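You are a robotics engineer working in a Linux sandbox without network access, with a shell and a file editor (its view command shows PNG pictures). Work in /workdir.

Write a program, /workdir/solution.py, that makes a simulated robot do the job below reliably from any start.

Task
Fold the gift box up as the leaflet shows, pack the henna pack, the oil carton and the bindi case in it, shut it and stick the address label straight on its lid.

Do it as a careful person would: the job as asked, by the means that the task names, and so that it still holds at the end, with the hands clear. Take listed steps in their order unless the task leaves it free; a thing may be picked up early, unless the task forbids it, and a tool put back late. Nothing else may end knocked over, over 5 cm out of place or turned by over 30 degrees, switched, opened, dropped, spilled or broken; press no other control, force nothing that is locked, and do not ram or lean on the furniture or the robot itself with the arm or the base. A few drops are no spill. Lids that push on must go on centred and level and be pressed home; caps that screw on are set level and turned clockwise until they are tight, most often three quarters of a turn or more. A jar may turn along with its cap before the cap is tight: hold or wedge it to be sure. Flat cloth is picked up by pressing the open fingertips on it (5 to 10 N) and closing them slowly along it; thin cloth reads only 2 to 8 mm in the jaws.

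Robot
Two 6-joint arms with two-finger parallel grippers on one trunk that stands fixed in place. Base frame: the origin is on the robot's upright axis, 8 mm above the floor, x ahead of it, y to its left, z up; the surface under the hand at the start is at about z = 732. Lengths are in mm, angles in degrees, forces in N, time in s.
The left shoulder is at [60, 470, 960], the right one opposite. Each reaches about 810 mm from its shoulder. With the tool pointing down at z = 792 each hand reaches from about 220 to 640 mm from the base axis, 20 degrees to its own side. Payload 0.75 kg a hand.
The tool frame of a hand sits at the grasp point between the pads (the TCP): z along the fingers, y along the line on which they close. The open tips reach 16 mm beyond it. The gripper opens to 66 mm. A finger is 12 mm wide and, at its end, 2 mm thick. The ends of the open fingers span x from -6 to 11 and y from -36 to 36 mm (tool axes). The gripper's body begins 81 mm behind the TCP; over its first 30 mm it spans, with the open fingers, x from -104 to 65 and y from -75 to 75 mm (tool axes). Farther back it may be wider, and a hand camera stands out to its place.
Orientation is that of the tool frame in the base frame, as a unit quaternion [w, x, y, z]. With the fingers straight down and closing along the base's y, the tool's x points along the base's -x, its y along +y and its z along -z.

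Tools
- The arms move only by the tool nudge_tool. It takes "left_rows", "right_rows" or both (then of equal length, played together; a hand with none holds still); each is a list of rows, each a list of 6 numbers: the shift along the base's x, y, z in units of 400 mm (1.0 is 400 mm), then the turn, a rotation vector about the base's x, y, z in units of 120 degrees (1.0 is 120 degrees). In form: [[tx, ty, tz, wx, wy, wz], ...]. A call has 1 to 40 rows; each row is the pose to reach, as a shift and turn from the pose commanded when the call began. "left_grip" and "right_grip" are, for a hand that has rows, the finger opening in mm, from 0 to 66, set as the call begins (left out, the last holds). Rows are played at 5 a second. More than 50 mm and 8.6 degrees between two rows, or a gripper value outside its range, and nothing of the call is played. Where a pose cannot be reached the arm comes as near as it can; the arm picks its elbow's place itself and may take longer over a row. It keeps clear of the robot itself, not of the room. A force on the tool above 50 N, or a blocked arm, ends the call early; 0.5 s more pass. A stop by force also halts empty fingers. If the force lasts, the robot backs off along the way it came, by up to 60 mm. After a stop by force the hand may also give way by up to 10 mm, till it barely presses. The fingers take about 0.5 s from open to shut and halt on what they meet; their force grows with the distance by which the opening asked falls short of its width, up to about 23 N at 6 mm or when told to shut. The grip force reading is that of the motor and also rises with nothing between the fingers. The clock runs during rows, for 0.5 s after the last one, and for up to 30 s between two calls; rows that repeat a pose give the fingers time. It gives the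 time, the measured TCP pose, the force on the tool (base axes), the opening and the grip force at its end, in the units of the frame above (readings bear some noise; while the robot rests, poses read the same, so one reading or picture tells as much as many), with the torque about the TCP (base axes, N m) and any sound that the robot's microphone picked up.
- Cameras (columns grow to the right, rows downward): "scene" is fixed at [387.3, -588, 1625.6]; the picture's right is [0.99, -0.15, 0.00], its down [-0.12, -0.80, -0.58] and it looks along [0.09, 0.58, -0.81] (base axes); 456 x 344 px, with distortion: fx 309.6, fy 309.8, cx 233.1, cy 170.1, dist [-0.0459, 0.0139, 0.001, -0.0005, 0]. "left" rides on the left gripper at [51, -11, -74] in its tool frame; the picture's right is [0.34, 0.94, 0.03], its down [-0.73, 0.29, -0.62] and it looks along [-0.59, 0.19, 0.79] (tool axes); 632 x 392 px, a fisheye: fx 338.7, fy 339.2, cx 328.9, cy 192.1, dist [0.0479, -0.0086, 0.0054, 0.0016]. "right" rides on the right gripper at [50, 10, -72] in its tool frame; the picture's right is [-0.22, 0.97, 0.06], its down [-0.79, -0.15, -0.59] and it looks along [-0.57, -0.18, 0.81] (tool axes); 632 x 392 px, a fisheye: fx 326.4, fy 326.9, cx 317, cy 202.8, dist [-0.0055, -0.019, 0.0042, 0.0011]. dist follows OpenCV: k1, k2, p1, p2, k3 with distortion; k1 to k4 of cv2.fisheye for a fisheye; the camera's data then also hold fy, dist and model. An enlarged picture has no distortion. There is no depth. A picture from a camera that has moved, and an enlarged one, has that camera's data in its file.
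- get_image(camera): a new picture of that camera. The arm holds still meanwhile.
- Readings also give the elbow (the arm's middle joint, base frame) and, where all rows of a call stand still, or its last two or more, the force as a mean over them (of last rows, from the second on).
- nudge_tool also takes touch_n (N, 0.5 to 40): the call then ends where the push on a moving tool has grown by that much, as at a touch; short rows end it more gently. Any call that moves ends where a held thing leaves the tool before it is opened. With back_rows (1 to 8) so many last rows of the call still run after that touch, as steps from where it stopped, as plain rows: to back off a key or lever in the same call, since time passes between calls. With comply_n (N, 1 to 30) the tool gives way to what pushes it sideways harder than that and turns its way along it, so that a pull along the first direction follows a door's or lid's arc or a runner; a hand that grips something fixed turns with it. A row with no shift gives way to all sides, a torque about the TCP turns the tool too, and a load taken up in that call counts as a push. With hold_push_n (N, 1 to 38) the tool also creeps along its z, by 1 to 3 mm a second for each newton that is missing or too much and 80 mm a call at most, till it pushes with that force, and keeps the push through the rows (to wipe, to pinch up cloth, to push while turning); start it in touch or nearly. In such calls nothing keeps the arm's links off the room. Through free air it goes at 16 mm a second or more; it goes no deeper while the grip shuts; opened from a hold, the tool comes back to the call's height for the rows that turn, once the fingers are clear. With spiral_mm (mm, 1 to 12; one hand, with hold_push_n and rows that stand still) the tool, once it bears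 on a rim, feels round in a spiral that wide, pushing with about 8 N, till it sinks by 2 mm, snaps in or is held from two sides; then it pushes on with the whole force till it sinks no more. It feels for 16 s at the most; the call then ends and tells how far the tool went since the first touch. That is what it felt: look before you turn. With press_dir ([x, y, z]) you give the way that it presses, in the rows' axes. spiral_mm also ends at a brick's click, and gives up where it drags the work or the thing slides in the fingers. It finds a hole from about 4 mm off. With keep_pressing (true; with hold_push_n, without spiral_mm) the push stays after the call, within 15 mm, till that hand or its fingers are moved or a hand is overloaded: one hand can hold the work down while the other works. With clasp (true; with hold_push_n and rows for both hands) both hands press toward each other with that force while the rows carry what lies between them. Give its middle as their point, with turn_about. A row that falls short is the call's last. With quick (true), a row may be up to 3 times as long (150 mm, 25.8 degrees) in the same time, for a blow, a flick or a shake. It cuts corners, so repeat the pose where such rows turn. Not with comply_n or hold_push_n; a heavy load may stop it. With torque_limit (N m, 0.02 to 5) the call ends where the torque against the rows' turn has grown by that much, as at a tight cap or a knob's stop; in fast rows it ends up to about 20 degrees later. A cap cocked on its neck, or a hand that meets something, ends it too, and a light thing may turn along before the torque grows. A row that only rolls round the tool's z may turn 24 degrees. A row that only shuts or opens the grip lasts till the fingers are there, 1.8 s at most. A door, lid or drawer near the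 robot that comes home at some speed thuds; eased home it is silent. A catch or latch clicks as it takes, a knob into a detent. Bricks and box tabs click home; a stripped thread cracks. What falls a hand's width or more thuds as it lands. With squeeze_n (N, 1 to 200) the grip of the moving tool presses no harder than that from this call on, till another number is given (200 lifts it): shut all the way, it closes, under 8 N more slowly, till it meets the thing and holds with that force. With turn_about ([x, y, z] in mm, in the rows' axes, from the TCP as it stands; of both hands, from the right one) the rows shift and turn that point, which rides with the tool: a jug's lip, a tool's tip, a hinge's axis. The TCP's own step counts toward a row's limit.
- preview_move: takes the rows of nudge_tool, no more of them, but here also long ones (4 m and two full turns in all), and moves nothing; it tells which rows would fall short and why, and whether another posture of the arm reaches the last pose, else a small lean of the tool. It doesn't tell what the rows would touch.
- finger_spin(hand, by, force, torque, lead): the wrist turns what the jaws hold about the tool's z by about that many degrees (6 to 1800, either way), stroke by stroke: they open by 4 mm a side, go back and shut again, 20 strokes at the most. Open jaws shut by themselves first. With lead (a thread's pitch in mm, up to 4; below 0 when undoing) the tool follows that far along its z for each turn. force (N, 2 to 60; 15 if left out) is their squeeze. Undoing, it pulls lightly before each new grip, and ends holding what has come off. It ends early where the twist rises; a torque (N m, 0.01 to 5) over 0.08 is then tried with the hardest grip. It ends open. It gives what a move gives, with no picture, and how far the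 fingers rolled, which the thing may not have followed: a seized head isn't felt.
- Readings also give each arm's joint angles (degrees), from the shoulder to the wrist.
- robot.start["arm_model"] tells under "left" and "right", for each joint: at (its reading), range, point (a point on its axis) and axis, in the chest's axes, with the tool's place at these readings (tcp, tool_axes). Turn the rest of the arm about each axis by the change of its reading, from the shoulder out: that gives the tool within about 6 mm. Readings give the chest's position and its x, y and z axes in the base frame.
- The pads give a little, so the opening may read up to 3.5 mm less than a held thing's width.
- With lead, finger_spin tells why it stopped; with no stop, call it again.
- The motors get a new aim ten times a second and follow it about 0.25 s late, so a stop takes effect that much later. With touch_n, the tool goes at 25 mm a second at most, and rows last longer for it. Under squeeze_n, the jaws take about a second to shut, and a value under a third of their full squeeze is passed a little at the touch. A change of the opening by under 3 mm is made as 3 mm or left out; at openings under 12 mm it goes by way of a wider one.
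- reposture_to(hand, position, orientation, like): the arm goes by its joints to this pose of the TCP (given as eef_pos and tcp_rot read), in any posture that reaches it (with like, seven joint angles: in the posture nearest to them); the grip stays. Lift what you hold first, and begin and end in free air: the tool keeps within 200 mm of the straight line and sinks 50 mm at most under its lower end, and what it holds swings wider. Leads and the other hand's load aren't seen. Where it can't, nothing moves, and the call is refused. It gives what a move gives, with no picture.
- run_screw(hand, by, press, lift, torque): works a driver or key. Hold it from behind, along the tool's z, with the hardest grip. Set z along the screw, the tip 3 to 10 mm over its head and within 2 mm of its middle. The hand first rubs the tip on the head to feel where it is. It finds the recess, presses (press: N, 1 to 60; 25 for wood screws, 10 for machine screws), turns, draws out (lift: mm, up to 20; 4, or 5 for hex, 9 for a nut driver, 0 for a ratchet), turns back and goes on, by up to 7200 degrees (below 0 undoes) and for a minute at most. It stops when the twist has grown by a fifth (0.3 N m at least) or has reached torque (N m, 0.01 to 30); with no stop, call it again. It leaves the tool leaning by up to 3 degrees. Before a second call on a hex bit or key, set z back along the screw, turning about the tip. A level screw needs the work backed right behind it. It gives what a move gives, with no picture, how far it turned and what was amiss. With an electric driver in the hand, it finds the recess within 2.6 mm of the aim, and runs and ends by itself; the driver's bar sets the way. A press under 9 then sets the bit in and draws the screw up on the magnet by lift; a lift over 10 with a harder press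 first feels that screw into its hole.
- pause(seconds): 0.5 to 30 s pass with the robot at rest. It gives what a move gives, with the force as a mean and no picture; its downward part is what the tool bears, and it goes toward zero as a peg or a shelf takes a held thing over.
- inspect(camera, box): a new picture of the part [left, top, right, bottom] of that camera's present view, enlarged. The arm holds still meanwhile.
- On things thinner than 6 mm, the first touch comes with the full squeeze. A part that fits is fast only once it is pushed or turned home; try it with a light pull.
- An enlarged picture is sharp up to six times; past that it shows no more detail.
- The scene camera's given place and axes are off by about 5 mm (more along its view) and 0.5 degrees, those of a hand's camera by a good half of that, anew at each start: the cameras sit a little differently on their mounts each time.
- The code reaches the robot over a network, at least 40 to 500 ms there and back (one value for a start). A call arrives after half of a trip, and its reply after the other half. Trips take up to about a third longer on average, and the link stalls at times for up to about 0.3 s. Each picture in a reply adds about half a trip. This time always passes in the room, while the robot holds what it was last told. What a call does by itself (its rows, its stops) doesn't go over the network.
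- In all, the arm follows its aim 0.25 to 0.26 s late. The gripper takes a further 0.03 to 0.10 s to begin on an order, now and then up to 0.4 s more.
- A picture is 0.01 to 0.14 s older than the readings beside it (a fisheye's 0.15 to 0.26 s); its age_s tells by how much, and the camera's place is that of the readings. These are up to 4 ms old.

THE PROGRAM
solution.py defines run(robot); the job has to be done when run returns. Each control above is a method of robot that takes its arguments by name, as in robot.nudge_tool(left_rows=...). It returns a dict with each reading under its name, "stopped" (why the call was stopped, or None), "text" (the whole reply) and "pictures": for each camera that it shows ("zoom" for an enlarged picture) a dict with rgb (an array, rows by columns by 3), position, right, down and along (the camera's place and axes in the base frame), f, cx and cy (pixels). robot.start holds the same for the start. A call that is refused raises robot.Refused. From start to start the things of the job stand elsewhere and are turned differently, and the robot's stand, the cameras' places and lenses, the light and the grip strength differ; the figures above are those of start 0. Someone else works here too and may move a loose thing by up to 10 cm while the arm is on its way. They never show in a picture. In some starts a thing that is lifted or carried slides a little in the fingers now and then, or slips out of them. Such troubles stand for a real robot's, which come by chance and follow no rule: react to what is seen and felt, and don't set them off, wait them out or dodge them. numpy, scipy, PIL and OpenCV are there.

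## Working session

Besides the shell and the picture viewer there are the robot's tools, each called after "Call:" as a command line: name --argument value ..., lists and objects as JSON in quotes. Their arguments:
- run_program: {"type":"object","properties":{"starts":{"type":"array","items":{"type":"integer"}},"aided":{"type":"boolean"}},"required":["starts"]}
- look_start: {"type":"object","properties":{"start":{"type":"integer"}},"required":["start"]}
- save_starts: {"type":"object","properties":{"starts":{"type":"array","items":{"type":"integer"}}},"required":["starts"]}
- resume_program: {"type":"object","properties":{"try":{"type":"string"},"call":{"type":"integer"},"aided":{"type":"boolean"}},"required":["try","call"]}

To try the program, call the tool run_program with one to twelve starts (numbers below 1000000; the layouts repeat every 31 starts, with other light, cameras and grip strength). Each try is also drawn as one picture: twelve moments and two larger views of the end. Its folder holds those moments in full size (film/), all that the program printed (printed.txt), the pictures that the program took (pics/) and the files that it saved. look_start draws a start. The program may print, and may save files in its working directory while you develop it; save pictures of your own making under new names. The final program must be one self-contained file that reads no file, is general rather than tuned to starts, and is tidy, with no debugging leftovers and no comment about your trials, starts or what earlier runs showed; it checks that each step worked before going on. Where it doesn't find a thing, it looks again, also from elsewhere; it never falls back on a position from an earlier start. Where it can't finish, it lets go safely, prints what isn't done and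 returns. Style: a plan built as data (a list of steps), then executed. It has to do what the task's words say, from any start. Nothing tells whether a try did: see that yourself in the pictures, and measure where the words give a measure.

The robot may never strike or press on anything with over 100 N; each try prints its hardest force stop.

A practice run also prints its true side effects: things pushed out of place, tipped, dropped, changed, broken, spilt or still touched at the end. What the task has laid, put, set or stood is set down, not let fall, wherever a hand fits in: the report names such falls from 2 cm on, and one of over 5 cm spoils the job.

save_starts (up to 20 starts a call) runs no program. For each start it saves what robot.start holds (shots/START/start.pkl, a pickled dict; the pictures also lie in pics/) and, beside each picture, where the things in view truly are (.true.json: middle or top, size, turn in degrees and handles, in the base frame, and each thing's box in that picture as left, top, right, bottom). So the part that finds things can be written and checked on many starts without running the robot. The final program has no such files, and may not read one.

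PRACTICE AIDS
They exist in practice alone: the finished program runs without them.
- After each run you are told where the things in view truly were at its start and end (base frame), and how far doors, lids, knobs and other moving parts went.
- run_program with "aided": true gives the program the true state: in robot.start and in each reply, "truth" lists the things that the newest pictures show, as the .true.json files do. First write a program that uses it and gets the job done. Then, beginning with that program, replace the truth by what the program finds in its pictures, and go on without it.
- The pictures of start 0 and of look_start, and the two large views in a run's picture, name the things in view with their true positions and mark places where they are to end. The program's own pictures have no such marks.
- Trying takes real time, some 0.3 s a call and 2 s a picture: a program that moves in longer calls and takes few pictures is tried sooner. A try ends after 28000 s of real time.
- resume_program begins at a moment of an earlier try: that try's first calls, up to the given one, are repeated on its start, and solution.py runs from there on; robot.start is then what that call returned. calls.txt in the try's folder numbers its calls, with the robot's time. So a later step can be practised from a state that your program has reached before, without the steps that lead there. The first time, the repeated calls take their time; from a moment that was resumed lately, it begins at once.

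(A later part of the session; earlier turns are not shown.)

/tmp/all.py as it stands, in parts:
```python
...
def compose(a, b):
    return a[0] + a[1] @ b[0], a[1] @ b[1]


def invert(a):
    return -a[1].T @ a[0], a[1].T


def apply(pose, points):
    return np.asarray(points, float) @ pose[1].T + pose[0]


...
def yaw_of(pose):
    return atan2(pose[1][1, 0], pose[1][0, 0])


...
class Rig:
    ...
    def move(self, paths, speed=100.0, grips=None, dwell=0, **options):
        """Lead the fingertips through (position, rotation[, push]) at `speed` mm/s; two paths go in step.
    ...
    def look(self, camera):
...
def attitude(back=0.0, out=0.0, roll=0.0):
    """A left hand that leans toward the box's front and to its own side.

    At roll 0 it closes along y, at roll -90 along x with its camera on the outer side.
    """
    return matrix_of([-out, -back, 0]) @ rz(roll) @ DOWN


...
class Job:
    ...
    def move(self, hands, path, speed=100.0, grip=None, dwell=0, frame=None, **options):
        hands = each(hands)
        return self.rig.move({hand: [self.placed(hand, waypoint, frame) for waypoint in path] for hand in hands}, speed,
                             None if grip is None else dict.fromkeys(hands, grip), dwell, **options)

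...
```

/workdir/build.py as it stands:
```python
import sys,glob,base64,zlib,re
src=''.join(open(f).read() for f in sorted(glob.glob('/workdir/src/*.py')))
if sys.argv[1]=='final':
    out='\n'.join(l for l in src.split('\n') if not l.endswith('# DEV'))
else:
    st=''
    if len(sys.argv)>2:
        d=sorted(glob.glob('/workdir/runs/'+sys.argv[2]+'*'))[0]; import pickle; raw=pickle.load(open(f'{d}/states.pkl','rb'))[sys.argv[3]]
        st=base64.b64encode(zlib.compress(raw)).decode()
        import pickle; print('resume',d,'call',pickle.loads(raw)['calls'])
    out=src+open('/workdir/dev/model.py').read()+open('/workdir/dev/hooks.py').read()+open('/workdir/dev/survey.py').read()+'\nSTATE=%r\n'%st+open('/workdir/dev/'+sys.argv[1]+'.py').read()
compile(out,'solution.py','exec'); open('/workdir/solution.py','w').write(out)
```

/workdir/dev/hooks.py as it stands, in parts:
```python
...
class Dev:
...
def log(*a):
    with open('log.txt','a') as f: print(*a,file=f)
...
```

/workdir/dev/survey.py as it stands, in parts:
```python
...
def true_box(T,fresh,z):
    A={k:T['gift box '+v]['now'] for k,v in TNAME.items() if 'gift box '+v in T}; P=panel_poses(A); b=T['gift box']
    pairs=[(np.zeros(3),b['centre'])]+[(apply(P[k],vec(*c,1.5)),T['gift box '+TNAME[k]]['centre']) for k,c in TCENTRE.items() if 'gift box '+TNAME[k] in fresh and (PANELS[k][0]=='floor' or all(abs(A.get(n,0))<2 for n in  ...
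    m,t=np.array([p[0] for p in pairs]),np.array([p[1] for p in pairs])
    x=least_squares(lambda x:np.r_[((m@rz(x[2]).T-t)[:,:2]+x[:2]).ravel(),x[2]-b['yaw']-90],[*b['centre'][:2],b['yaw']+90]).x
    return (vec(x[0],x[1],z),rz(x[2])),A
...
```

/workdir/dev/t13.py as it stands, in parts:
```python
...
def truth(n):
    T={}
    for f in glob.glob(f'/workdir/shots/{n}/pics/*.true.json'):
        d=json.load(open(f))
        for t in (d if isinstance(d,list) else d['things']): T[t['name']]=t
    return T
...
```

```bash
cd /workdir && cat dev/hooks.py | head -120; ls runs/056_start9 runs/056_start9/film; awk '/#### 10/,0' runs/056_start9/log.txt | grep -v '^  File\|^    ' | cut -c1-220 | head -90
```

```text
# ======== DEV HOOKS
import pickle, base64, zlib, traceback, time
np.set_printoptions(suppress=True, precision=2, linewidth=220)
class Dev:
    states={}; calls=0; rec=[]; truth={}; views=[]; rig=None; job=None; npic=0; t0=time.process_time(); quiet=False; fresh=set()
def log(*a):
    with open('log.txt','a') as f: print(*a,file=f)
class Spy:
    def __init__(s,robot): s.r=robot; s.start=robot.start; s.Refused=robot.Refused; s.note(robot.start)
    def note(s,o):
        Dev.fresh={t['name'] for t in o.get('truth') or []}
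        for t in o.get('truth') or []: Dev.truth[t['name']]=t
    def __getattr__(s,n):
        def f(**kw):
            o=getattr(s.r,n)(**kw); Dev.calls+=1; s.note(o)
            return o
        return f
SHORT={'front wall':'F','back wall':'B','lid':'lid','tuck flap':'flap'}
for _h in HANDS:
    for _k,_v in {'front ear':'fe','back ear':'be','outer wall':'o','wall top':'t','inner wall':'i','lid wing':'w'}.items(): SHORT[_h+' '+_k]=_h[0].upper()+_v
def tstate():
    T=Dev.truth
    if 'gift box' not in T: return ''
    b=T['gift box']
    return 'box%s y%.0f t%s '%([int(v) for v in b['centre']],b['yaw']+90,b.get('tilt'))+' '.join('%s=%.0f%s'%(v,T['gift box '+k]['now'],'' if 'gift box '+k in Dev.fresh else '?') for k,v in SHORT.items() if 'gift box '+k in T and abs(T['gift box '+k]['now'])>=1)
def tchange():
    s=tstate().replace(', ',',').replace('?','').split(); old=getattr(Dev,'last',[]); Dev.last=s
    return ' '.join(x for x in s if x not in old)
_play=Rig.play
def play(self,call):
    try: return _play(self,call)
    finally:
        o=self.reply; s='#%d'%Dev.calls
        Dev.rec.append(dict(call=Dev.calls,o={k:v for k,v in o.items() if k!='pictures'},arms={h:dict(q=a.q,aim=a.aim,cmd=a.command,heading=a.heading,sag=a.sag,friction=a.friction,tip=a.tip,goal=a.goal) for h,a in self.arms.items()},hands=[h for h in HANDS if h+'_rows' in call],box=getattr(Dev.job,'box',None)))
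        Dev.states[str(Dev.calls)]=freeze()
        box=getattr(Dev.job,'box',None)
        for h in HANDS:
            if h+'_rows' in call:
                a=self.arms[h]; fr=invert(box) if box is not None else (np.zeros(3),np.eye(3))
                g=apply(fr,a.goal[0]); s+=' %s %s e%s F%s w%.0f'%(h[0].upper(),g.round(0),(apply(fr,a.tip[0])-g).round(1),(fr[1]@o[h+'_contact_force']).round(0),a.width)
        _L,_R=self.arms['left'],self.arms['right']; _g=hand_gap(_L.tip,_L.width,_R.tip,_R.width)
        if _g[0]<8: s+=' GAP %.0f %s'%_g
        notes=[l for l in o['text'].split('\n') if not l.startswith(('clock','left_','right_','chest','left joints','right joints'))]
        import re
        if not Dev.quiet or notes: log(re.sub(r' +',' ',s).replace('. ',' ').replace('.]',']').replace('[ ','['),'|',tchange(),[n[:70] for n in notes] or '')
Rig.play=play
_look=Rig.look
def look(self,c,*a,**k):
    v=_look(self,c,*a,**k)
    Dev.views.append(dict(cam=c,call=Dev.calls,lens=v.lens,png=cv2.imencode('.png',v.rgb)[1],pose=v.pose,truth=dict(Dev.truth),fresh=set(Dev.fresh),tips={h:self.arms[h].tip for h in HANDS},widths={h:self.arms[h].width for h in HANDS},box=getattr(Dev.job,'box',None),angles=dict(getattr(Dev.job,'angles',{}))))
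    return v
Rig.look=look
def snap(name,centre=(40,0,30),w=170,cams=('scene',)):
    rig=Dev.rig
    for cam in cams:
        if cam=='scene':
            v=View(Dev.scene,camera_pose(Dev.scene)); c=apply(Dev.job.box,centre); u=v.project(c); r=w*v.lens['f']/np.linalg.norm(c-v.pose[0])
            bx=np.clip(np.r_[u-[r,.75*r],u+[r,.75*r]],0,[455,343,455,343])
            rgb=rig.robot.inspect(camera='scene',box=[int(x) for x in bx])['pictures']['zoom']['rgb']
        else: rgb=rig.look(cam).rgb[::-1,::-1]
        Dev.npic+=1; cv2.imwrite('s%02d_%s_%s.png'%(Dev.npic,name,cam[0]),np.asarray(rgb,np.uint8)[...,::-1])
    log('  snap',Dev.npic,name,tstate())
def freeze():
    rig=Dev.rig
    return pickle.dumps(dict(rig={k:({a:b for a,b in v.items() if a not in('pictures','truth')} if k=='reply' else v) for k,v in rig.__dict__.items() if k not in('arms','robot')},arms={h:a.__dict__ for h,a in rig.arms.items()},job={k:({n:(b.name,b.pose,b.size) for n,b in v.items()} if k=='things' else v) for k,v in Dev.job.__dict__.items() if k not in('rig','arms','views')},calls=Dev.calls,truth=Dev.truth,scene=Dev.scene))
def checkpoint(name):
    Dev.states[name]=freeze()
    log('== checkpoint',name,'call',Dev.calls,'t %.0f cpu %.0f'%(Dev.rig.reply['clock'],time.process_time()-Dev.t0),tstate())
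def run(robot):
    spy=Spy(robot)
    if STATE:
        st=pickle.loads(zlib.decompress(base64.b64decode(STATE)))
        rig=Rig.__new__(Rig); rig.__dict__.update(st['rig']); rig.robot=spy; rig.arms={}
        for h in HANDS: rig.arms[h]=Arm.__new__(Arm); rig.arms[h].__dict__.update(st['arms'][h])
        job=Job(rig); job.__dict__.update(st['job']); job.things={n:Block(*b) for n,b in job.things.items()}; Dev.calls=st['calls']; Dev.truth=dict(st['truth'],**Dev.truth); Dev.scene=st['scene']
    else:
        rig=Rig(spy); job=Job(rig); Dev.scene=dict(robot.start['pictures']['scene'],rgb=np.zeros((1,1,3)))
    Dev.rig,Dev.job=rig,job
    try: experiment(job)
    except Exception: log(traceback.format_exc()); print(traceback.format_exc()[-50:])
    pickle.dump(Dev.views,open('views.pkl','wb'))
    pickle.dump(Dev.states,open('states.pkl','wb'))
    pickle.dump(Dev.rec,open('rec.pkl','wb'))
    log('END',tstate())
def draw(*a,**k): pass

def relocate(job):
    job.box,job.angles=true_box(Dev.truth,Dev.fresh,job.box[0][2]); log('  relocate',job.box[0],'%.1f'%yaw_of(job.box))
runs/056_start9:
calls.txt
film
film.png
log.txt
pics
printed.txt
rec.pkl
s01_failed_s.png
solution.py
states.pkl
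views.pkl

runs/056_start9/film:
00_0s.png
01_23s.png
02_61s.png
03_90s.png
04_124s.png
05_159s.png
06_239s.png
07_307s.png
08_383s.png
09_476s.png
10_654s.png
11_729s.png
#### 10 square the front and back walls
#197 L [-0 58 69] e[-1.1 -1.5 -0.2] F[-4 2 3] w40 | F=73 
#198 L [2 56 67] e[0.4 -1.1 -0.4] F[-3 1 2] w62 |  
#199 L [2 55 55] e[1.3 -0.9 6.6] F[0 1 25] w61 | F=75 Lfe=102 Lbe=86 
#200 L [2 54 53] e[1.5 0.1 7.6] F[-4 5 26] w52 | F=80 B=76 
#201 L [2 54 53] e[1.7 -0 6.1] F[-6 3 25] w43 | F=83 B=80 
#202 L [2 54 53] e[0.4 -0.2 4.3] F[-8 5 25] w33 | B=87 Lfe=101 Lbe=87 
  survey 3 430 of 447
  seen [383.  39.] -7.5 err [-1.4  0.7] -0.1 F 83/82 B 81/81 Rw 0/-10
== checkpoint s11 call 212 t 490 cpu 22 box[382, 43, 750] y-7 t0 F=82? B=81? Lfe=99 Lbe=85 Lt=1 Rfe=97 Rbe=88 Rw=-10
#### 11 raise the right side wall
#213 L [-0 102 18] e[-1.2 -1 -1.5] F[-2 1 2] w60 | F=82 B=81 Lfe=99 Lbe=85 
#214 L [-0 102 9] e[0 -0.9 -0 ] F[6 -5 27] w60 | box[383,42,750] 
#215 R [-16 -169 12] e[-0.1 -1 -1.5] F[1 0 2] w66 |  
#216 R [-16 -169 4] e[0.1 -0.7 -0.2] F[1 -1 10] w66 |  
#217 R [-16 -165 4] e[-0.2 -2.4 0.3] F[-1 -12 -0] w66 |  
  set [-0.26  2.45  0.6 ]
#218 R [-16 -151 59] e[-0.1 0.1 -0.5] F[1 -4 -3] w66 | Ro=16 Rt=15 Ri=14 
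  miss [-0.05 -0.12 -0.64]
#219 R [-16 -171 12] e[-2.3 -0.2 -1.9] F[1 1 2] w66 | Ro=2 
#220 R [-16 -163 11] e[-1.9 -8 -2.4] F[-6 -15 11] w66 |  
#221 R [-16 -45 105] e[-0.5 -1.6 0.9] F[-4 -6 2] w66 | Rt=38 Ri=14 
#223 R [-16 -139 134] e[-0.8 0.5 -1.1] F[3 5 -1] w66 | Rt=19 Ri=4 
  survey 3 373 of 434
  seen [383.  39.] -7.5 err [-1.9  0.3] -0.2 Rw 0/-10 Ro 47/39 Rt 0/19 Ri 0/4
== checkpoint s12 call 232 t 540 cpu 24 box[383, 43, 750] y-7 t0 F=82? B=80? Lfe=99 Lbe=85 Lt=1 Rfe=97 Rbe=88? Ro=39 Rt=19 Ri=4 Rw=-10
#### 12 roll in the right side wall
#233 L [-0 58 69] e[-1 0.4 -0.7] F[-4 2 3] w40 | box[383,43,750] B=80 Ro=39 
#234 L [2 56 67] e[-0.2 0.5 -0.6] F[-4 2 3] w62 |  
#235 L [2 55 55] e[1 0.8 5.2] F[-1 2 24] w60 | F=83 B=82 Lfe=101 
#236 R [-3 -195 61] e[-1.5 0.2 -0.7] F[-0 0 2] w0 |  
#237 R [-3 -125 97] e[-0.8 -2.3 -2.7] F[-2 -6 -0] w0 | Ro=58 Rt=22 Ri=5 
#238 R [-2 -122 94] e[-1.4 -0.5 -1.1] F[-2 -5 2] w52 | Ro=70 Rt=29 Ri=8 
#239 L [2 54 53] e[2.2 1.1 5.5] F[-8 5 24] w51 | box[383,42,750] B=86 Lbe=86 
#240 L [2 54 53] e[1.5 0.9 4 ] F[-4 7 24] w41 | B=92 Lfe=100 Lo=2 Lw=-2 
#241 R [-2 -76 34] e[-0.8 4.3 2.3] F[1 4 3] w53 | Lbe=88 Rbe=89 Ro=88 Rt=72 Ri=42 
#242 R [-3 -70 35] e[-0.4 -2 -1.5] F[-3 -6 5] w42 | Lfe=101 Rt=74 Ri=51 
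#243 R [-3 -73 26] e[-0.6 -3.9 0.4] F[-1 -1 0] w36 | F=91 Rfe=94 Ro=87 Rt=77 Ri=64 ['stopped in row 2 (right hand): the held thing left the tool; the comma']
#244 L [2 54 53] e[1.2 -0.1 4.6] F[4 -2 21] w40 R [-3 -73 26] e[-0.8 -1 1.2] F[-4 -6 3] w36 | Rt=78 Ri=60 
#245 R [-3 -73 11] e[1.5 -0.9 5.1] F[-3 -10 7] w36 | F=92 Ro=88 Rt=79 Ri=69 
#246 R [-3 -76 10] e[2 -1.9 4.2] F[-4 -10 3] w29 | Rfe=91 Rt=77 Ri=81 
#247 R [-3 -85 12] e[2 -0.8 3.8] F[3 3 1] w9 | Lo=1 Rfe=90 Rbe=90 Ro=90 Rt=69 Ri=111 
#248 R [-3 -85 11] e[1.9 -0.2 4.7] F[3 5 -0] w8 | Rt=63 Ri=116 
#249 R [-3 -85 6] e[2.2 -0.1 8.4] F[1 2 38] w8 | Rt=69 Ri=111 
#250 R [-1 -85 14] e[-0.3 -0.2 0.4] F[1 2 -2] w8 | Rt=70 Ri=110 
#251 R [-1 -85 14] e[-0.3 0.6 0.8] F[1 3 -2] w30 | Rbe=89 Ro=89 Rt=65 Ri=99 
#252 R [-3 -85 66] e[0.4 0.7 2.6] F[1 1 -2] w30 | Ro=85 Rt=56 Ri=75 
  survey 3 318 of 349
  seen [383.  39.] -7.7 err [-1.5  1.1] -0.3 Rfe 99/90 Rw 0/-10 Ro 62/52 Rt 25/44 Ri 74/65
CHECK FAILED roll in the right side wall
#263 L [-0 58 69] e[-1.1 -0.5 1.6] F[-3 1 3] w40 | F=82 B=81 lid=-1 Lfe=99 Lbe=85 Rbe=88 Ro=52 Rt=44 Ri=65 
#264 L [2 56 67] e[0.7 -0.1 0.6] F[-5 2 2] w62 |  
#265 L [2 55 55] e[1.4 -0.4 5.2] F[1 0 23] w60 | F=83 Lfe=101 
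#266 R [-3 -195 61] e[-1.1 1.4 2.1] F[1 1 2] w0 |  
#267 R [-3 -125 97] e[-0.4 -0.8 -0.9] F[-2 -5 0] w0 | Lfe=102 
#268 R [-2 -122 94] e[0.4 -0.2 0.3] F[-1 -5 0] w52 |  
#269 L [2 54 53] e[2.9 0.5 5.5] F[-6 6 25] w51 | B=85 Lfe=101 
#270 L [2 54 53] e[2.1 0.8 4.1] F[-5 5 26] w41 | B=92 Lfe=100 
#271 R [-2 -76 34] e[-0.6 2.9 22.4] F[-9 -12 34] w54 | Rbe=89 Ro=47 Rt=88 Ri=30 
#272 R [-3 -70 35] e[8.3 -2.7 19.1] F[-7 -19 24] w44 | box[389,47,750] y-6 Lfe=101 Lbe=89 Rbe=90 
#273 R [-3 -73 26] e[8.6 -1.6 27.2] F[-11 -25 32] w39 | Rbe=92 Ro=48 
#274 R [-3 -73 11] e[8.8 2.4 42.7] F[1 3 5] w41 | box[390,50,750] Lfe=102 Rbe=90 Ro=49 Rt=75 Ri=45 ['stops so far: 1, the hardest at 50 N', 'stopped in row 3 (right hand): the force on the tool passed its limit ']
TROUBLE Traceback (most recent call last):
<run_path>.Failed: a hand ran into something

#275 L [9 61 58] e[-0.7 0.4 -0.5] F[4 -2 -5] w41 | Lfe=99 Lbe=85 Rbe=89 Ro=50 Rt=74 Ri=46 ['stops so far: 1, the hardest at 50 N']
#276 L [9 62 58] e[-1.6 0 0.6] F[1 -2 -2] w60 | box[391,51,750] y-7 Lfe=98 Lw=-3 Ro=49 Rt=72 Ri=48 ['stops so far: 1, the hardest at 50 N']
#277 L [8 101 70] e[0.4 1.2 0 ] F[4 -1 -5] w60 | box[392,51,750] Lw=-2 ['stops so far: 1, the hardest at 50 N']
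#278 R [5 -70 57] e[-0.1 -3.2 -1.7] F[3 7 -2] w40 | box[391,51,750] Rfe=89 Rbe=87 Ro=47 Rt=64 Ri=54 ['stops so far: 1, the hardest at 50 N']
#279 R [5 -70 58] e[0.3 -3.3 -2.6] F[4 7 -2] w60 | Ro=45 Rt=56 Ri=53 ['stops so far: 1, the hardest at 50 N']
#280 R [-6 -73 97] e[-0.6 -5 -4.3] F[2 3 -2] w60 | Rt=51 Ri=52 ['stops so far: 1, the hardest at 50 N']
#281 R [-15 -175 125] e[0.5 -2.2 -1.5] F[2 5 -2] w60 | F=82 B=81 ['stops so far: 1, the hardest at 50 N']
#282 L [8 101 75] e[0.8 1 0.3] F[5 -3 -4] w60 |  ['stops so far: 1, the hardest at 50 N']
#283 L [-15 175 125] e[0.2 0.4 0.5] F[-1 1 -4] w60 |  ['stops so far: 1, the hardest at 50 N']
#284 L [-15 175 125] e[0.4 1.1 1 ] F[-0 0 -2] w66 R [-15 -175 125] e[-0.3 -3.1 -1.8] F[3 3 -2] w66 |  ['stops so far: 1, the hardest at 50 N']
#287 L [-60 45 150] e[-0.3 0.8 -1 ] F[-3 5 -0] w66 |  ['stops so far: 1, the hardest at 50 N']
#289 L [-15 175 125] e[0.2 1.4 -1.7] F[-5 1 -0] w66 |  ['stops so far: 1, the hardest at 50 N']
  survey 3 333 of 349
  seen [392.  47.] -7.3 err [-1.6  0.6] -0.0 Rfe 99/89 Rw 0/-10 Ro 44/45 Rt 66/51 Ri 34/52
CHECK FAILED roll in the right side wall
#290 L [-0 58 69] e[-1.2 0.8 -0.4] F[-3 0 3] w40 |  ['stops so far: 1, the hardest at 50 N']
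#291 L [2 56 67] e[0.3 0.5 0.2] F[-4 2 3] w62 |  ['stops so far: 1, the hardest at 50 N']
#292 L [2 55 55] e[2.3 0.5 5.2] F[2 2 21] w60 | F=84 Lfe=100 ['stops so far: 1, the hardest at 50 N']
#293 R [-3 -195 61] e[-1.1 -1.6 -0.8] F[0 1 1] w0 | B=82 ['stops so far: 1, the hardest at 50 N']
#294 R [-3 -125 97] e[-0.7 -2.2 -1.7] F[-3 -5 -0] w0 |  ['stops so far: 1, the hardest at 50 N']
#295 R [-2 -122 94] e[-1.2 -1.7 -2.6] F[-3 -6 1] w52 |  ['stops so far: 1, the hardest at 50 N']
#296 L [2 54 53] e[2.7 1.2 5.5] F[-4 5 24] w51 | Lfe=99 Lw=-1 ['stops so far: 1, the hardest at 50 N']
#297 L [2 54 53] e[2.3 1.6 4 ] F[-4 5 25] w41 | B=92 Lfe=98 Lbe=84 Lo=1 Lw=-3 ['stops so far: 1, the hardest at 50 N']
#298 R [-2 -76 34] e[-1.8 1.6 19.8] F[-9 -12 32] w54 | Lfe=99 Lbe=85 Rbe=88 Ro=37 Rt=102 Ri=19 ['stops so far: 1, the hardest at 50 N']
#299 R [-3 -70 35] e[10.2 -2.4 16.6] F[-5 -14 22] w43 | box[399,58,750] y-5 Lfe=100 Lbe=90 Rbe=89 Rt=98 Ri=23 ['stops so far: 1, the hardest at 50 N']
```

```bash
cd /workdir && awk '/#### 11/,/CHECK FAILED/' runs/056_start2/log.txt | grep -v '^  File\|^    ' | cut -c1-200 | head -45; for r in 048 049; do d=$(ls -d runs/$r*); echo $d; cut -c1-200 $d/log.txt | tail -22; done
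```

```text
#### 11 raise the right side wall
#212 L [-0 102 18] e[-0.6 0.7 -0.8] F[-4 2 2] w60 | F=81 B=81 Lfe=95 
#213 L [-0 102 9] e[-0 1 -1.7] F[4 -5 28] w60 | box[387,-49,734] Lfe=94 
#214 R [-16 -169 12] e[-1.2 -0.2 -1.5] F[1 1 2] w66 |  
#215 R [-16 -169 4] e[-1.5 -0.2 0.5] F[0 -0 14] w66 |  
#216 R [-16 -165 5] e[0.1 -0.7 1.1] F[-0 -9 0] w66 |  
  set [-0.01  0.74  1.17]
#217 R [-16 -151 60] e[-1.1 4.6 0.7] F[1 -2 -1] w66 | Ro=14 Rt=21 Ri=14 
  miss [-1.   -4.6   0.39]
#218 R [-16 -171 13] e[-1.2 0.2 -0.7] F[-0 1 3] w66 | Rt=6 
#219 R [-16 -163 12] e[-0.4 -2.4 -1.4] F[-3 -8 6] w66 |  
#220 R [-16 -45 106] e[-2.2 1.8 0.2] F[-2 -5 2] w66 | Rt=37 Ri=11 
#222 R [-16 -139 134] e[-0.9 0.6 0.7] F[3 3 -1] w66 | Rt=18 Ri=1 
  survey 3 331 of 360
  seen [380. -49.] -3.9 err [-1.3  0.3] 0.0 Lw 0/-14 Ro 49/41 Rt 0/18
== checkpoint s12 call 231 t 532 cpu 24 box[386, -49, 734] y-4 t0 F=81? B=81? Lfe=94 Lbe=87 Lw=-14 Rfe=97 Rbe=88? Ro=41 Rt=18 Ri=1
#### 12 roll in the right side wall
#232 L [-0 58 69] e[-1.5 0.5 -0.3] F[-4 3 2] w40 | box[386,-49,734] Ro=41 
#233 L [2 56 67] e[0.2 0.5 0.4] F[-3 2 1] w62 |  
#234 L [2 55 55] e[2.1 0.6 3.4] F[-0 -1 23] w61 | F=83 Lfe=95 
#235 R [-3 -195 61] e[-1.8 -0.3 -0.5] F[1 1 2] w0 |  
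#236 R [-3 -125 97] e[0.1 -1.4 -1.3] F[-2 -4 1] w0 | Ro=60 Rt=21 Ri=2 
#237 R [-2 -122 94] e[-0 -0.9 -0.3] F[-2 -4 3] w52 | Ro=72 Rt=27 Ri=5 
#238 L [2 54 53] e[3.2 1.1 3.8] F[-5 5 25] w51 | B=85 Lfe=96 Lbe=89 
#239 L [2 54 53] e[2.5 1 2.2] F[-4 6 23] w41 | B=92 Lfe=95 
#240 R [-2 -76 34] e[0.7 1.7 0.7] F[2 3 3] w53 | Lfe=97 Lbe=90 Rbe=89 Ro=88 Rt=79 Ri=40 Rw=-1 
#241 R [-3 -70 35] e[1.3 -1.3 -1.9] F[-2 -5 4] w42 | Ri=46 
#242 R [-3 -73 26] e[1.3 -0.4 -0.7] F[-1 -4 4] w36 | F=92 Lfe=98 Ri=61 
#243 R [-3 -73 11] e[1.1 0 1.1] F[-3 -5 6] w36 | Rfe=92 Ri=72 
#244 R [-3 -76 10] e[0.6 -1.6 -0.1] F[-2 -6 4] w30 | Rfe=89 Rt=76 Ri=85 
#245 R [-3 -85 11] e[0.1 -0.9 -0.5] F[3 3 0] w10 | Lbe=91 Rfe=90 Rbe=90 Ro=90 Rt=69 Ri=111 
#246 R [-3 -85 11] e[0 -0.1 -0.1] F[2 4 0] w9 | Rt=65 Ri=115 
#247 R [-3 -85 6] e[0.5 -0 3.4] F[-1 -1 35] w9 | Lbe=90 Rt=69 Ri=111 
#248 R [-2 -85 9] e[-0.2 -0.2 0.4] F[-2 -2 0] w9 |  
#249 R [-2 -85 9] e[-0.2 0.3 0.5] F[-2 -1 0] w30 | Rbe=89 Ro=89 Rt=68 Ri=100 
#250 R [-3 -85 66] e[-1.1 -0.1 -1.6] F[-1 0 -3] w30 | Rt=66 Ri=93 
  survey 3 255 of 263
  seen [381. -49.] -3.8 err [-0.6 -0. ] 0.1 Lw 0/-14 Rfe 101/90 Ro 54/52 Rt 33/44 Ri 75/65
CHECK FAILED roll in the right side wall
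runs/048_start1
Traceback (most recent call last):
  File "solution.py", line 1007, in run
    try: experiment(job)
         ~~~~~~~~~~^^^^^
  File "solution.py", line 1038, in experiment
    job.stand_by('left');  survey(job,'left'); survey(job,'right');  checkpoint('sides'); snap('done')
                                               ~~~~~~^^^^^^^^^^^^^
  File "solution.py", line 1018, in survey
    job.stand_by(hand)
    ~~~~~~~~~~~~^^^^^^
  File "solution.py", line 679, in stand_by
    self.move(hand, [at((-15, 175, 125), attitude(10, 20, roll))], 150)
    ~~~~~~~~~^^^^^^^^^^^^^^^^^^^^^^^^^^^^^^^^^^^^^^^^^^^^^^^^^^^^^^^^^^
  File "solution.py", line 660, in move
    return self.rig.move({hand: [self.placed(hand, waypoint) for waypoint in path]}, speed,
           ~~~~~~~~~~~~~^^^^^^^^^^^^^^^^^^^^^^^^^^^^^^^^^^^^^^^^^^^^^^^^^^^^^^^^^^^^^^^^^^^
  File "solution.py", line 283, in move
    raise Failed(f"the {hand} hand cannot reach along its path")
<run_path>.Failed: the right hand cannot reach along its path

runs/049_start1
#236 L [-3 85 11] e[0.5 0.6 1.6] F[3 -5 -2] w19 | box[379,-34,745] Lfe=89 Lbe=89 Lo=89 Lt=78 Li=91 
#237 L [-3 78 10] e[-0 0.7 0.9] F[-4 6 2] w26 | box[380,-38,745] Lt=73 Li=100 
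#238 L [-3 85 11] e[-0.5 -1.2 0.6] F[4 -6 -3] w9 | box[379,-40,745] t1 Lfe=90 Lbe=90 Lo=90 Lt=70 Li=110 
#239 L [-3 85 11] e[-0.6 0.2 0.1] F[4 -7 -3] w9 | box[378,-38,746] 
#240 L [-3 85 6] e[-0.9 0.4 -1.6] F[1 -2 27] w9 | box[378,-38,745] t0 Lt=86 Li=95 ['heard: click']
#241 L [-4 85 4] e[0 -0 0.3] F[-1 0 -1] w9 | Lt=87 Li=94 
#242 L [-4 85 4] e[0.2 -0.8 0.2] F[-2 0 -2] w30 | box[378,-39,745] y-1 Lbe=89 Lt=86 Li=93 
#243 L [-3 85 66] e[0.1 0.1 0.4] F[-1 0 -3] w30 | lid=2 
#244 L [-3 85 75] e[0.1 0.4 -0.5] F[-0 -0 -3] w30 |  
#245 L [-15 175 125] e[0.2 -0.7 1.2] F[4 -4 -1] w30 |  
#246 L [-15 175 125] e[-0 -0.8 1 ] F[3 -4 -1] w30 |  
#247 L [-5 161 123] e[0.6 0.3 -1.3] F[-2 2 1] w30 |  
#249 L [-118 19 156] e[-0.5 0.6 -0.4] F[-0 8 -0] w30 |  
#251 L [-15 175 125] e[0.7 0.6 0.6] F[0 -1 1] w30 |  
  relocate [378.33 -38.67 744.69] -0.4
#252 R [-15 -175 125] e[0 0.2 0.4] F[4 3 -1] w36 |  
#253 R [-23 -170 111] e[-2 -0.7 -2.9] F[0 -0 1] w36 |  
#255 R [-135 -7 142] e[-0.3 -0.6 -1.9] F[-1 -6 0] w36 |  
#257 R [-15 -175 125] e[-0.8 -0.7 -3.2] F[-4 -1 1] w36 |  
  relocate [378.33 -38.67 744.69] -0.4
== checkpoint sides call 257 t 624 cpu 0 box[378, -39, 745] y-1 t0 F=89? B=89? lid=2 Lfe=90? Lbe=89? Lo=90 Lt=86 Li=93 Lw=-1 Rfe=89? Rbe=89? Ro=90 Rt=93 Ri=86 Rw=-10
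  snap 1 done box[378, -39, 745] y-1 t0 F=89? B=89? lid=2 Lfe=90? Lbe=89? Lo=90 Lt=86 Li=93 Lw=-1 Rfe=89 Rbe=89? Ro=90 Rt=93 Ri=86 Rw=-10
```

```bash
cd /workdir && for r in 034 035 036; do d=$(ls -d runs/$r*); echo $d; cut -c1-200 $d/log.txt | tail -16; done; cat dev/model.py | head -80
```

```text
runs/034_start1
#157 R [-3 -73 27] e[0.3 2.1 1 ] F[0 2 5] w35 | Lfe=74 Rt=99 Ri=42  
#158 R [-3 -77 22] e[0.1 1.8 0.5] F[2 5 2] w28 | Ri=58  
#159 R [-3 -81 18] e[0 5.6 4 ] F[4 11 0] w21 | box[387,36,745] Lbe=77 Lo=1 Rfe=89 Rbe=89 Ro=89 Rt=97 Ri=63  
#160 R [-3 -84 17] e[-0.7 7.3 5 ] F[4 9 -0] w17 | y-4 Lfe=73 Lbe=76 Lo=2 Rt=84 Ri=82  
#161 R [-3 -85 17] e[-0.7 8.1 5.2] F[2 8 -2] w17 | Rt=83 Ri=83  
  snap 2 pinch box[387, 36, 745] y-4 t0 F=89? B=87? lid=2? Lfe=73 Lbe=76 Lo=2 Rfe=89 Rbe=89 Ro=89 Rt=83 Ri=84 Rw=-10?
#164 R [-3 -85 17] e[-0.7 9 5.1] F[-0 2 -1] w31 | Ro=88 Rt=80 Ri=75  
#165 R [-3 -85 75] e[0.9 0.6 -0.2] F[0 -0 -2] w30 | box[387,35,747] y-3 t2 Lfe=72 Lo=2 Rfe=86 Rbe=84 Ro=53 Rt=57 Ri=48  
#166 R [-15 -175 125] e[0.5 0.2 0.5] F[3 5 -2] w30 | Rt=55  
#167 R [-23 -170 111] e[0.5 -0.1 -1.4] F[-0 2 3] w30 | Ri=47  
#169 R [-135 -7 142] e[0.9 -0 0.1] F[-0 -9 -0] w30 | Lbe=75  
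#171 R [-15 -175 125] e[1.5 -0.2 1.9] F[4 4 -2] w30 | F=90  
  relocate [386.72  34.79 744.69] -3.4
#172 L [1 57 75] e[-0.7 -0.7 0.2] F[3 -1 -5] w13 | box[387,35,745] t0 F=82 B=81 Lfe=71 Lo=1  
#173 L [-15 175 125] e[0.8 -0.9 1.9] F[4 -2 -2] w13 | Rfe=84 Ro=50  
== checkpoint side call 173 t 422 cpu 0 box[387, 35, 745] y-3 t0 F=82? B=81? lid=2? Lfe=71 Lbe=75 Lo=1? Rfe=84 Rbe=84? Ro=50 Rt=55 Ri=47 Rw=-10
runs/035_start1
#157 R [-3 -73 24] e[-0.2 1.8 1.4] F[-2 -5 4] w36 | box[387,37,745] y-3 t0 F=89 B=87 lid=2 Lfe=74 Lbe=78 Rfe=90 Rbe=90 Ro=90 Rt=99 Ri=41 Rw=-10  
#158 R [-3 -73 9] e[1.2 2.9 3 ] F[1 2 4] w36 | Ri=50  
#159 R [-3 -76 9] e[0.8 2.8 2 ] F[2 8 -3] w28 | Ri=59  
#160 R [-3 -80 9] e[1.4 2.3 2.8] F[-1 0 0] w20 | box[388,37,745] Lo=2 Rfe=89 Rbe=89 Ro=89 Rt=82 Ri=84 stopped in row 1 (right hand): the held thing left the tool; the commanded pose is now the measure
#161 L [-1 56 49] e[1 1.9 -1.1] F[2 1 21] w11 R [-3 -80 9] e[1.3 2.2 2.4] F[1 2 5] w20 | box[387,37,744] F=90 Lfe=75  
#162 R [-3 -83 9] e[1.3 2.5 2.4] F[0 -1 4] w14 | box[387,37,745] Lfe=74 Rt=72 Ri=101 stopped in row 1 (right hand): the held thing left the tool; the commanded pose is now the measured one ['stopped i
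#163 L [-1 56 49] e[0.9 1.9 -1 ] F[3 -1 21] w11 R [-3 -83 9] e[1.3 2.5 2.4] F[-1 -4 2] w14 | box[387,37,744] Lfe=75  
#164 R [-3 -85 9] e[1.3 2.7 2.1] F[4 8 -3] w8 | box[387,37,745] Lfe=74 Rfe=90 Rbe=90 Ro=90 Rt=70 Ri=110  
26.6
  snap 2 pinch box[387, 37, 745] y-3 t0 F=90? B=87? lid=2? Lfe=74 Lbe=78 Rfe=90 Rbe=90 Ro=90 Rt=70 Ri=110 Rw=-10?
#167 R [-3 -85 9] e[1.4 2.5 2.4] F[0 1 14] w8 | Lbe=77  
#168 R [-3 -85 9] e[-1.4 -3.2 -5.4] F[0 1 12] w30 | Rt=74 Ri=105  
  snap 4 open box[387, 37, 745] y-3 t0 F=90? B=87? lid=2? Lfe=74 Lbe=77 Rfe=90 Rbe=89 Ro=90 Rt=75 Ri=104 Rw=-10?
runs/036_start1
#172 R [-0 -84 57] e[-2.9 -0.3 -1 ] F[-2 -1 14] w0 |  
#173 R [-0 -84 57] e[-2.7 -0.8 -1 ] F[-2 -3 18] w0 | Lfe=73 Rfe=89 Rbe=89 
#174 R [-0 -84 57] e[-2.7 -0.8 -1 ] F[-1 -3 23] w0 | Rt=82 
#175 R [-0 -84 57] e[-2.6 -0.7 -1.1] F[0 2 30] w0 | Ri=97 
  snap 1 press box[387, 37, 745] y-3 t0 F=90? B=87? lid=2? Lfe=73 Lbe=77 Rfe=89 Rbe=89 Ro=90 Rt=82 Ri=97 Rw=-10
#177 R [-0 -84 80] e[-1.9 0.1 -1.1] F[0 0 -3] w0 |  
#178 L [-1 56 75] e[-0.1 0.3 -0.1] F[4 -2 -3] w13 | box[388,36,745] t1 Lbe=76 
#179 L [-15 175 125] e[-0.9 0.4 0.1] F[2 -1 -2] w13 | B=88 
#180 R [-15 -175 125] e[0.1 1.2 0.7] F[3 4 -1] w0 | t0 
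#181 R [-23 -170 111] e[-1.6 0.4 -2.3] F[0 1 1] w0 |  
#183 R [-135 -7 142] e[0.5 0.3 0.2] F[-1 -8 0] w0 | lid=1 
#185 R [-15 -175 125] e[-0.4 0.3 0.8] F[3 4 -1] w0 |  
  relocate [387.6   36.28 744.69] -2.8
== checkpoint side call 185 t 442 cpu 0 box[388, 36, 745] y-3 t0 F=90? B=88? lid=1? Lfe=73 Lbe=76 Rfe=89 Rbe=89? Ro=90 Rt=82 Ri=97 Rw=-10
#186 L [-23 1 77] e[-0 1.2 -1.4] F[-2 3 2] w13 |  
  snap 2 in box[388, 36, 745] y-3 t0 F=90 B=88 lid=1 Lfe=73 Lbe=76 Rfe=89 Rbe=89? Ro=90 Rt=82 Ri=97 Rw=-10?
# ---- dev-only geometric model
import itertools
from scipy.spatial import ConvexHull
def _box(x,y,z): return np.array(list(itertools.product(x,y,z)),float)
def hand_parts(w):
    P={}
    for s in (1,-1):
        h=w/2
        P['fin%+d'%s]=np.vstack([_box((-5,10),(s*h,s*(h+2)),(0,)),_box((-24,18),(s*h,s*(h+23)),(-55,)),_box((-29,27),(s*h,s*(h+28)),(-70,-88))])
    P['rail']=_box((-38,20),(-78,78),(-120,-90)); P['cam']=_box((35,65),(-30,30),(-125,-86))
    P['mount']=np.vstack([_box((-110,-62),(-24,24),(-155,-110)),_box((-40,),(-24,24),(-150,-125))]); P['body']=_box((-30,30),(-32,32),(-235,-120))
    return P
_H={}
def hand_model(w):
    w=int(round(w))
    if w not in _H:
        out={}
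        for k,v in hand_parts(w).items():
            hull=ConvexHull(v); pts=[v]
            for a,b in {tuple(sorted(e)) for t in hull.simplices for e in itertools.combinations(t,2)}:
                pts.append(np.linspace(v[a],v[b],int(np.linalg.norm(v[a]-v[b])/7)+2))
            out[k]=(v,np.vstack(pts),hull.equations,hull.simplices)
        _H[w]=out
    return _H[w]
def hand_gap(ta,wa,tb,wb):
    best=(999,'')
    if np.linalg.norm(ta[0]-tb[0])>450: return best
    for (t1,w1,t2,w2,rev) in ((ta,wa,tb,wb,0),(tb,wb,ta,wa,1)):
        rel=compose(invert(t2),t1)
        for k,(v,pts,_,_) in hand_model(w1).items():
            p=apply(rel,pts)
            for k2,(_,_,eq,_) in hand_model(w2).items():
                best=min(best,(float((p@eq[:,:3].T+eq[:,3]).max(1).min()),k2+'/'+k if rev else k+'/'+k2))
    return best
def plate_gap(hand,tip,w):
    q=inverse(hand,(tip[0]-16*tip[1][:,2],tip[1])); pts=chain(hand,q)[1]
    def d(p):
        e=np.c_[p[:,0]-171,p[:,2]-888]; return np.linalg.norm(np.maximum(e,0),axis=1)+np.minimum(e.max(1),0)
    return min([(float(d(apply(tip,m[1])).min()),k) for k,m in hand_model(w).items()]+[(float(d(np.linspace(pts[2],pts[3],30)).min())-32,'arm')])
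def _sym(half): return half+[(x,-y) for x,y in half[::-1]]
def panel_polys(A):
    """A: dict short name -> angle; returns dict name -> mid-plane polygon in the box frame"""
    def H(p,ax,a): r=matrix_of(vec(*ax)*a); p=vec(*p,1.5); return p-r@p,r
    g=lambda k:A.get(k,0.)
    I=(np.zeros(3),np.eye(3)); F=H((-51.6,0),(0,1,0),g('F')); B=H((51.6,0),(0,-1,0),g('B')); L=compose(B,H((104.6,0),(0,-1,0),g('lid'))); T=compose(L,H((202.6,0),(0,-1,0),g('flap')))
    P={'base':(I,_sym([(-51.6,88.3),(51.6,88.3)])),'F':(F,_sym([(-103.7,85),(-51.6,85)])),'B':(B,_sym([(51.6,85),(104.6,85)])),'lid':(L,_sym([(104.6,77),(202.6,77)])),'flap':(T,_sym([(202.6,72),(229,72),(242.8,65.3),(249.2,51.7)]))}
    for n,s in (('L',1),('R',-1)):
        m=lambda pts:[(x,s*y) for x,y in pts]; Y=lambda y,k:H((0,s*y),(s,0,0),g(n+k))
        ear=[(54.3,85),(101.6,85),(100,106.7),(85.9,131.4),(58.3,131.4),(54.3,127.4)]
        P[n+'be']=(compose(B,Y(85,'be')),m(ear)); P[n+'fe']=(compose(F,Y(85,'fe')),m([(-x,y) for x,y in ear]))
        O=Y(88.3,'o'); Tp=compose(O,Y(141.4,'t')); In=compose(Tp,Y(147.9,'i'))
        P[n+'o']=(O,m([(-52.3,88.3),(52.3,88.3),(52.3,141.4),(-52.3,141.4)])); P[n+'t']=(Tp,m([(-48.4,141.4),(48.4,141.4),(48,147.9),(-48,147.9)]))
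        P[n+'i']=(In,m([(-48,147.9),(48,147.9),(45.4,197.5),(-45.4,197.5)]))
        P[n+'w']=(compose(L,Y(77,'w')),m([(105.8,77),(108.8,88.5),(118,100),(133,111.8),(148.5,120),(181.5,120),(196.1,77)]))
    return {k:apply(p,np.c_[np.array(pts),np.full(len(pts),1.5)]) for k,(p,pts) in P.items()}
```

```bash
cd /workdir && python3 - <<'E'
import pickle
for r,cs in (('056_start9',range(246,252)),('056_start2',range(244,250)),('049_start1',range(236,243))):
    rec=pickle.load(open(f'runs/{r}/rec.pkl','rb'))
    for x in rec:
        if x['call'] in cs:
            h=x['hands'][0]; o=x['o']; print(r,x['call'],o[h+'_width'],o[h+'_gripper_force'],o[h+'_contact_force'])
E
for s in 0 14; do awk '/#### 3/,/CHECK FAILED/' runs/056_start$s/log.txt | grep -v '^  File\|^    ' | cut -c1-220 | head -14; done; for s in 4 6; do awk '/checkpoint s4/,/CHECK FAILED/' runs/056_start$s/log.txt | grep -v '^  File\|^    ' | cut -c1-200 | head -20; done; awk '/checkpoint s4/,/checkpoint s5/' runs/056_start2/log.txt | cut -c1-200
```

```text
056_start9 246 29.4 3.4 [-5.2, -9.6, 2.7]
056_start9 247 9.4 12.8 [3.7, 2.7, 0.6]
056_start9 248 8.4 16.1 [3.2, 4.9, -0.1]
056_start9 249 8.4 16.4 [1.5, 2.0, 37.9]
056_start9 250 8.4 16.1 [0.9, 2.1, -1.5]
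056_start9 251 30.4 0.1 [1.1, 2.5, -2.0]
056_start2 244 29.5 3.7 [-2.8, -6.0, 4.4]
056_start2 245 9.7 16.5 [3.1, 3.2, 0.5]
056_start2 246 8.6 12.9 [2.4, 4.0, 0.1]
056_start2 247 8.6 13.1 [-1.4, -1.1, 35.1]
056_start2 248 8.6 13.1 [-2.0, -1.4, 0.0]
056_start2 249 29.7 0.4 [-1.6, -0.7, 0.3]
049_start1 236 18.7 7.4 [3.4, -5.2, -1.5]
049_start1 237 25.8 0.8 [-3.6, 6.3, 1.8]
049_start1 238 9.4 15.6 [4.0, -6.4, -3.0]
049_start1 239 8.6 12.9 [3.8, -6.6, -2.8]
049_start1 240 8.8 13.2 [1.3, -2.1, 27.4]
049_start1 241 8.6 12.8 [-1.3, 0.3, -0.7]
049_start1 242 29.6 0.0 [-2.0, 0.2, -1.8]
#### 3 make room to fold
  survey 3 501 of 509
  seen [369.  42.] 17.1 err [-0.2 -1. ] -0.1 
  place [375.    40.   735.44] 0 cost 2 now 50
#76 L [20 116 16] e[-1.5 1.4 -2.3] F[0 -1 2] w24 R [20 -116 16] e[-0.8 1 1 ] F[2 1 2] w24 | box[367,45,734] y18 t0 
#77 L [20 116 7] e[-1.9 3 -1.6] F[-2 4 18] w24 R [20 -116 7] e[-2.8 0 -2.3] F[-3 -2 12] w24 |  
#78 L [58 101 7] e[-9.7 -2.2 -2 ] F[-10 5 14] w22 R [-10 -121 7] e[-1.8 -1.5 -2 ] F[7 2 5] w24 |  
#79 L [58 101 79] e[-2.6 -2.4 -0.1] F[-0 -0 -4] w24 R [-10 -121 79] e[0.6 -1.1 -1.9] F[-0 -0 -3] w24 |  
  survey 3 -271 of 497
  survey 4 663 of 713
  seen [368.  44.] 17.0 err [-0.5  0.4] -0.1 
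  place [375.    40.   735.44] 0 cost 2 now 51
CHECK FAILED make room to fold
#### 3 make room to fold
  survey 3 428 of 481
  seen [337. -34.] 18.4 err [-1.1 -0.5] -0.1 
  place [375.    50.   746.32] 0 cost 2 now 322
#76 L [20 116 16] e[1.8 0.2 0.1] F[-1 -1 4] w24 R [20 -116 16] e[0.4 1.9 -1.2] F[1 -0 1] w24 | box[341,-29,750] y19 t0 
#77 L [20 116 7] e[2.1 1.3 -1.2] F[1 -1 11] w24 R [20 -116 7] e[-0.4 2 1.6] F[-1 -1 18] w24 |  
#78 L [118 171 7] e[-7.6 -2.3 -1.2] F[-8 1 14] w24 R [44 -49 7] e[9.4 -16.3 1.6] F[-6 -11 16] w24 | box[379,35,750] y6 
#79 L [118 171 79] e[-1.3 -1 -0.1] F[1 1 -3] w24 R [44 -49 79] e[1.4 -2.7 -1.9] F[1 -0 -2] w24 | box[379,39,750] y5 
  survey 3 445 of 490
  seen [376.  36.] 4.6 err [-0.3  0.9] -0.3 
  place [375.    50.   746.32] 0 cost 2 now 41
CHECK FAILED make room to fold
== checkpoint s4 call 87 t 134 cpu 8 box[374, -87, 733] y-6 t0 
#### 4 raise the front wall
#88 L [15 48 19] e[-2.3 -1.3 1 ] F[-4 4 2] w50 |  
#89 L [15 48 10] e[-3.4 -0.6 -2 ] F[2 -3 30] w50 |  
#90 R [-75 -30 12] e[-1.2 2.2 1.1] F[0 -1 1] w66 |  
#91 R [-75 -30 4] e[-1.6 0.2 -0.8] F[3 2 11] w66 |  
#92 R [-71 -30 3] e[6 -2.4 0.6] F[-8 -4 -1] w66 | box[378,-87,733] y-4 
  set [6.04 2.21 0.53]
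#93 R [-64 -30 3] e[-0.2 -2.1 0 ] F[-11 -4 4] w66 |  
  set [-0.19  2.1   0.13]
#94 R [-30 -30 54] e[8.3 -5 -1.9] F[-2 -1 -2] w66 GAP 3 mount/mount | box[384,-86,733] y-2 
  miss [ 8.28  4.46 -2.09]
#95 R [-58 -30 52] e[-0.5 0.5 -1.2] F[4 5 -3] w66 |  
  survey 3 509 of 582
  seen [387. -92.] -2.7 err [-1.3  0.4] 0.0 F -2/0
CHECK FAILED raise the front wall
== checkpoint s4 call 87 t 143 cpu 7 box[365, -21, 736] y-8 t0 
#### 4 raise the front wall
#88 L [15 48 19] e[-0.5 -0.4 -0.1] F[-3 3 3] w50 |  
#89 L [15 48 10] e[-1.3 -0.1 -2.1] F[5 -5 24] w50 |  
#90 R [-75 -30 12] e[-0.6 -1.5 1.6] F[2 1 2] w66 |  
#91 R [-75 -30 4] e[-1.5 -2.9 -0.4] F[0 -1 9] w66 |  
#92 R [-71 -30 4] e[0.3 -1.4 -0.4] F[-10 -5 -3] w66 |  
  set [ 0.29  1.49 -0.33]
#93 R [-36 -30 54] e[11.4 -5.8 -1.7] F[-2 -3 -2] w66 GAP 4 mount/mount | box[367,-21,736] y-7 
  miss [11.4   5.33 -1.94]
#94 R [-65 -30 52] e[-0.2 -0.8 -0.6] F[3 6 -2] w66 |  
  survey 3 516 of 526
  seen [372. -17.] -6.2 err [-0.7 -0.5] -0.0 F -1/0
CHECK FAILED raise the front wall
== checkpoint s4 call 87 t 145 cpu 7 box[373, -42, 734] y-3 t0 
#### 4 raise the front wall
#88 L [15 48 19] e[-0.1 0.4 0.7] F[-4 2 3] w50 |  
#89 L [15 48 10] e[0.9 0.1 -1.6] F[5 -4 26] w50 |  
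#90 R [-75 -30 12] e[-0.6 0.9 0.5] F[0 1 0] w66 |  
#91 R [-75 -30 4] e[-0.6 0.8 -0.4] F[1 1 6] w66 |  
#92 R [-71 -30 4] e[1.4 0.2 0.4] F[-10 -3 -1] w66 | box[374,-42,734] 
  set [1.44 0.13 0.31]
#93 R [-69 -30 4] e[-0.2 0.1 0.4] F[-9 -1 -0] w66 |  
  set [-0.2   0.21  0.31]
#94 R [-34 -30 54] e[-7 0.5 -3 ] F[-8 -5 4] w66 | F=63 
  miss [-6.94 -0.02 -2.84]
#95 R [-63 -30 52] e[0.7 0.7 -1 ] F[2 6 -3] w66 | F=31 
  survey 3 522 of 549
  seen [368. -43.] -2.8 err [-1.  -0.6] -0.1 F 30/31
== checkpoint s5 call 105 t 185 cpu 8 box[374, -42, 734] y-3 t0 F=31?
```

```bash
cd /workdir && cat dev/survey.py | head -30; cat > dev/e60.py <<'E'
def tbox(): return true_box(Dev.truth,Dev.fresh,Dev.truth['gift box']['centre'][2]-1.5)
def reloc(job):
    job.rig.look('scene'); b,A=tbox(); b=compose(job.G,b); job.box=(vec(*b[0][:2],job.box[0][2]),rz(yaw_of(b)))
def experiment(job):
    Dev.quiet=True
    s=1
    for lean,back,edge,w in ((0,0,2,24),(8,0,10,24),(-10,0,-5,24),(24,0,10,24),(45,0,10,24),(0,0,2,0),(0,10,2,0)):
        reloc(job); b0=job.box; s=-s
        r=attitude(back,lean,-90); f=(edge,0,0); y=150
        job.move(HANDS,[at((10,y,z),r,f) for z in (50,12)],150,grip=w)
        job.move(HANDS,[at((10,y,CARD),r,f,d*UP) for d in (0,-10)],30)
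        Dev.quiet=False
        job.move(HANDS,[at((10-s*20,y,CARD),r,f,vec(-s*5,0,-10))],30,dwell=2)
        Dev.quiet=True
        job.move(HANDS,[at((10-s*20,y,z),r,f) for z in (8,50)])
        reloc(job); log('RESULT',lean,back,w,apply(invert(b0),job.box[0]).round(1))
E
python3 build.py e60 056_start0 s3
```

```text
def survey(job,hand):
    job.stand_by(hand)
    for r,d in ((attitude(0,35,-90),270),(attitude(25,-5,-20),290)):
        _,R,_=job.placed(hand,at((0,0,0),r))
        job.rig.move({hand:[viewpoint(job.rig,hand,apply(job.box,vec(10,30*SIDE[hand],20)),R,d)]},150,dwell=1)
        job.rig.look(hand)
    job.stand_by(hand); relocate(job)
TNAME={'front':'front wall','back':'back wall','lid':'lid','flap':'tuck flap'}; TCENTRE={'front':(-77.7,0),'back':(78.2,0),'lid':(154.5,0)}
for _h,_s in SIDE.items():
    for _k,_v,_c in (('front ear','front ear',(-76.7,107.1)),('back ear','back ear',(76.7,107.1)),('wing','lid wing',(155.2,96.2)),('outer','outer wall',(0,114.9)),('top','wall top',(0,144.8)),('inner','inner wall',(0,173.8))):
        TNAME[_h+' '+_k]=_h+' '+_v; TCENTRE[_h+' '+_k]=(_c[0],_s*_c[1])
def true_box(T,fresh,z):
    A={k:T['gift box '+v]['now'] for k,v in TNAME.items() if 'gift box '+v in T}; P=panel_poses(A); b=T['gift box']
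    pairs=[(np.zeros(3),b['centre'])]+[(apply(P[k],vec(*c,1.5)),T['gift box '+TNAME[k]]['centre']) for k,c in TCENTRE.items() if 'gift box '+TNAME[k] in fresh and (PANELS[k][0]=='floor' or all(abs(A.get(n,0))<2 for n in A if n.split()[0]==k.split()[0] and n.split()[-1] in('outer','top','inner')) and k.endswith('inner'))]
    m,t=np.array([p[0] for p in pairs]),np.array([p[1] for p in pairs])
    x=least_squares(lambda x:np.r_[((m@rz(x[2]).T-t)[:,:2]+x[:2]).ravel(),x[2]-b['yaw']-90],[*b['centre'][:2],b['yaw']+90]).x
    return (vec(x[0],x[1],z),rz(x[2])),A
class Thing:
    def __init__(s,name):
        t=Dev.truth[name]; s.centre=vec(*t['centre'])+vec(0,0,1.0); s.size=vec(*t['size']); s.yaw=t['yaw']
def true_block(name,T=None):
    t=(T or Dev.truth)[name]; s=vec(*t['size']); yaw=t['yaw']
    if s[1]>s[0]: s=s[[1,0,2]]; yaw+=90
    return Block(name,(vec(*t['centre']),rz(yaw)),s)
GOODS=('henna pack','bindi case','oil carton')
resume /workdir/runs/056_start0 call 67
```

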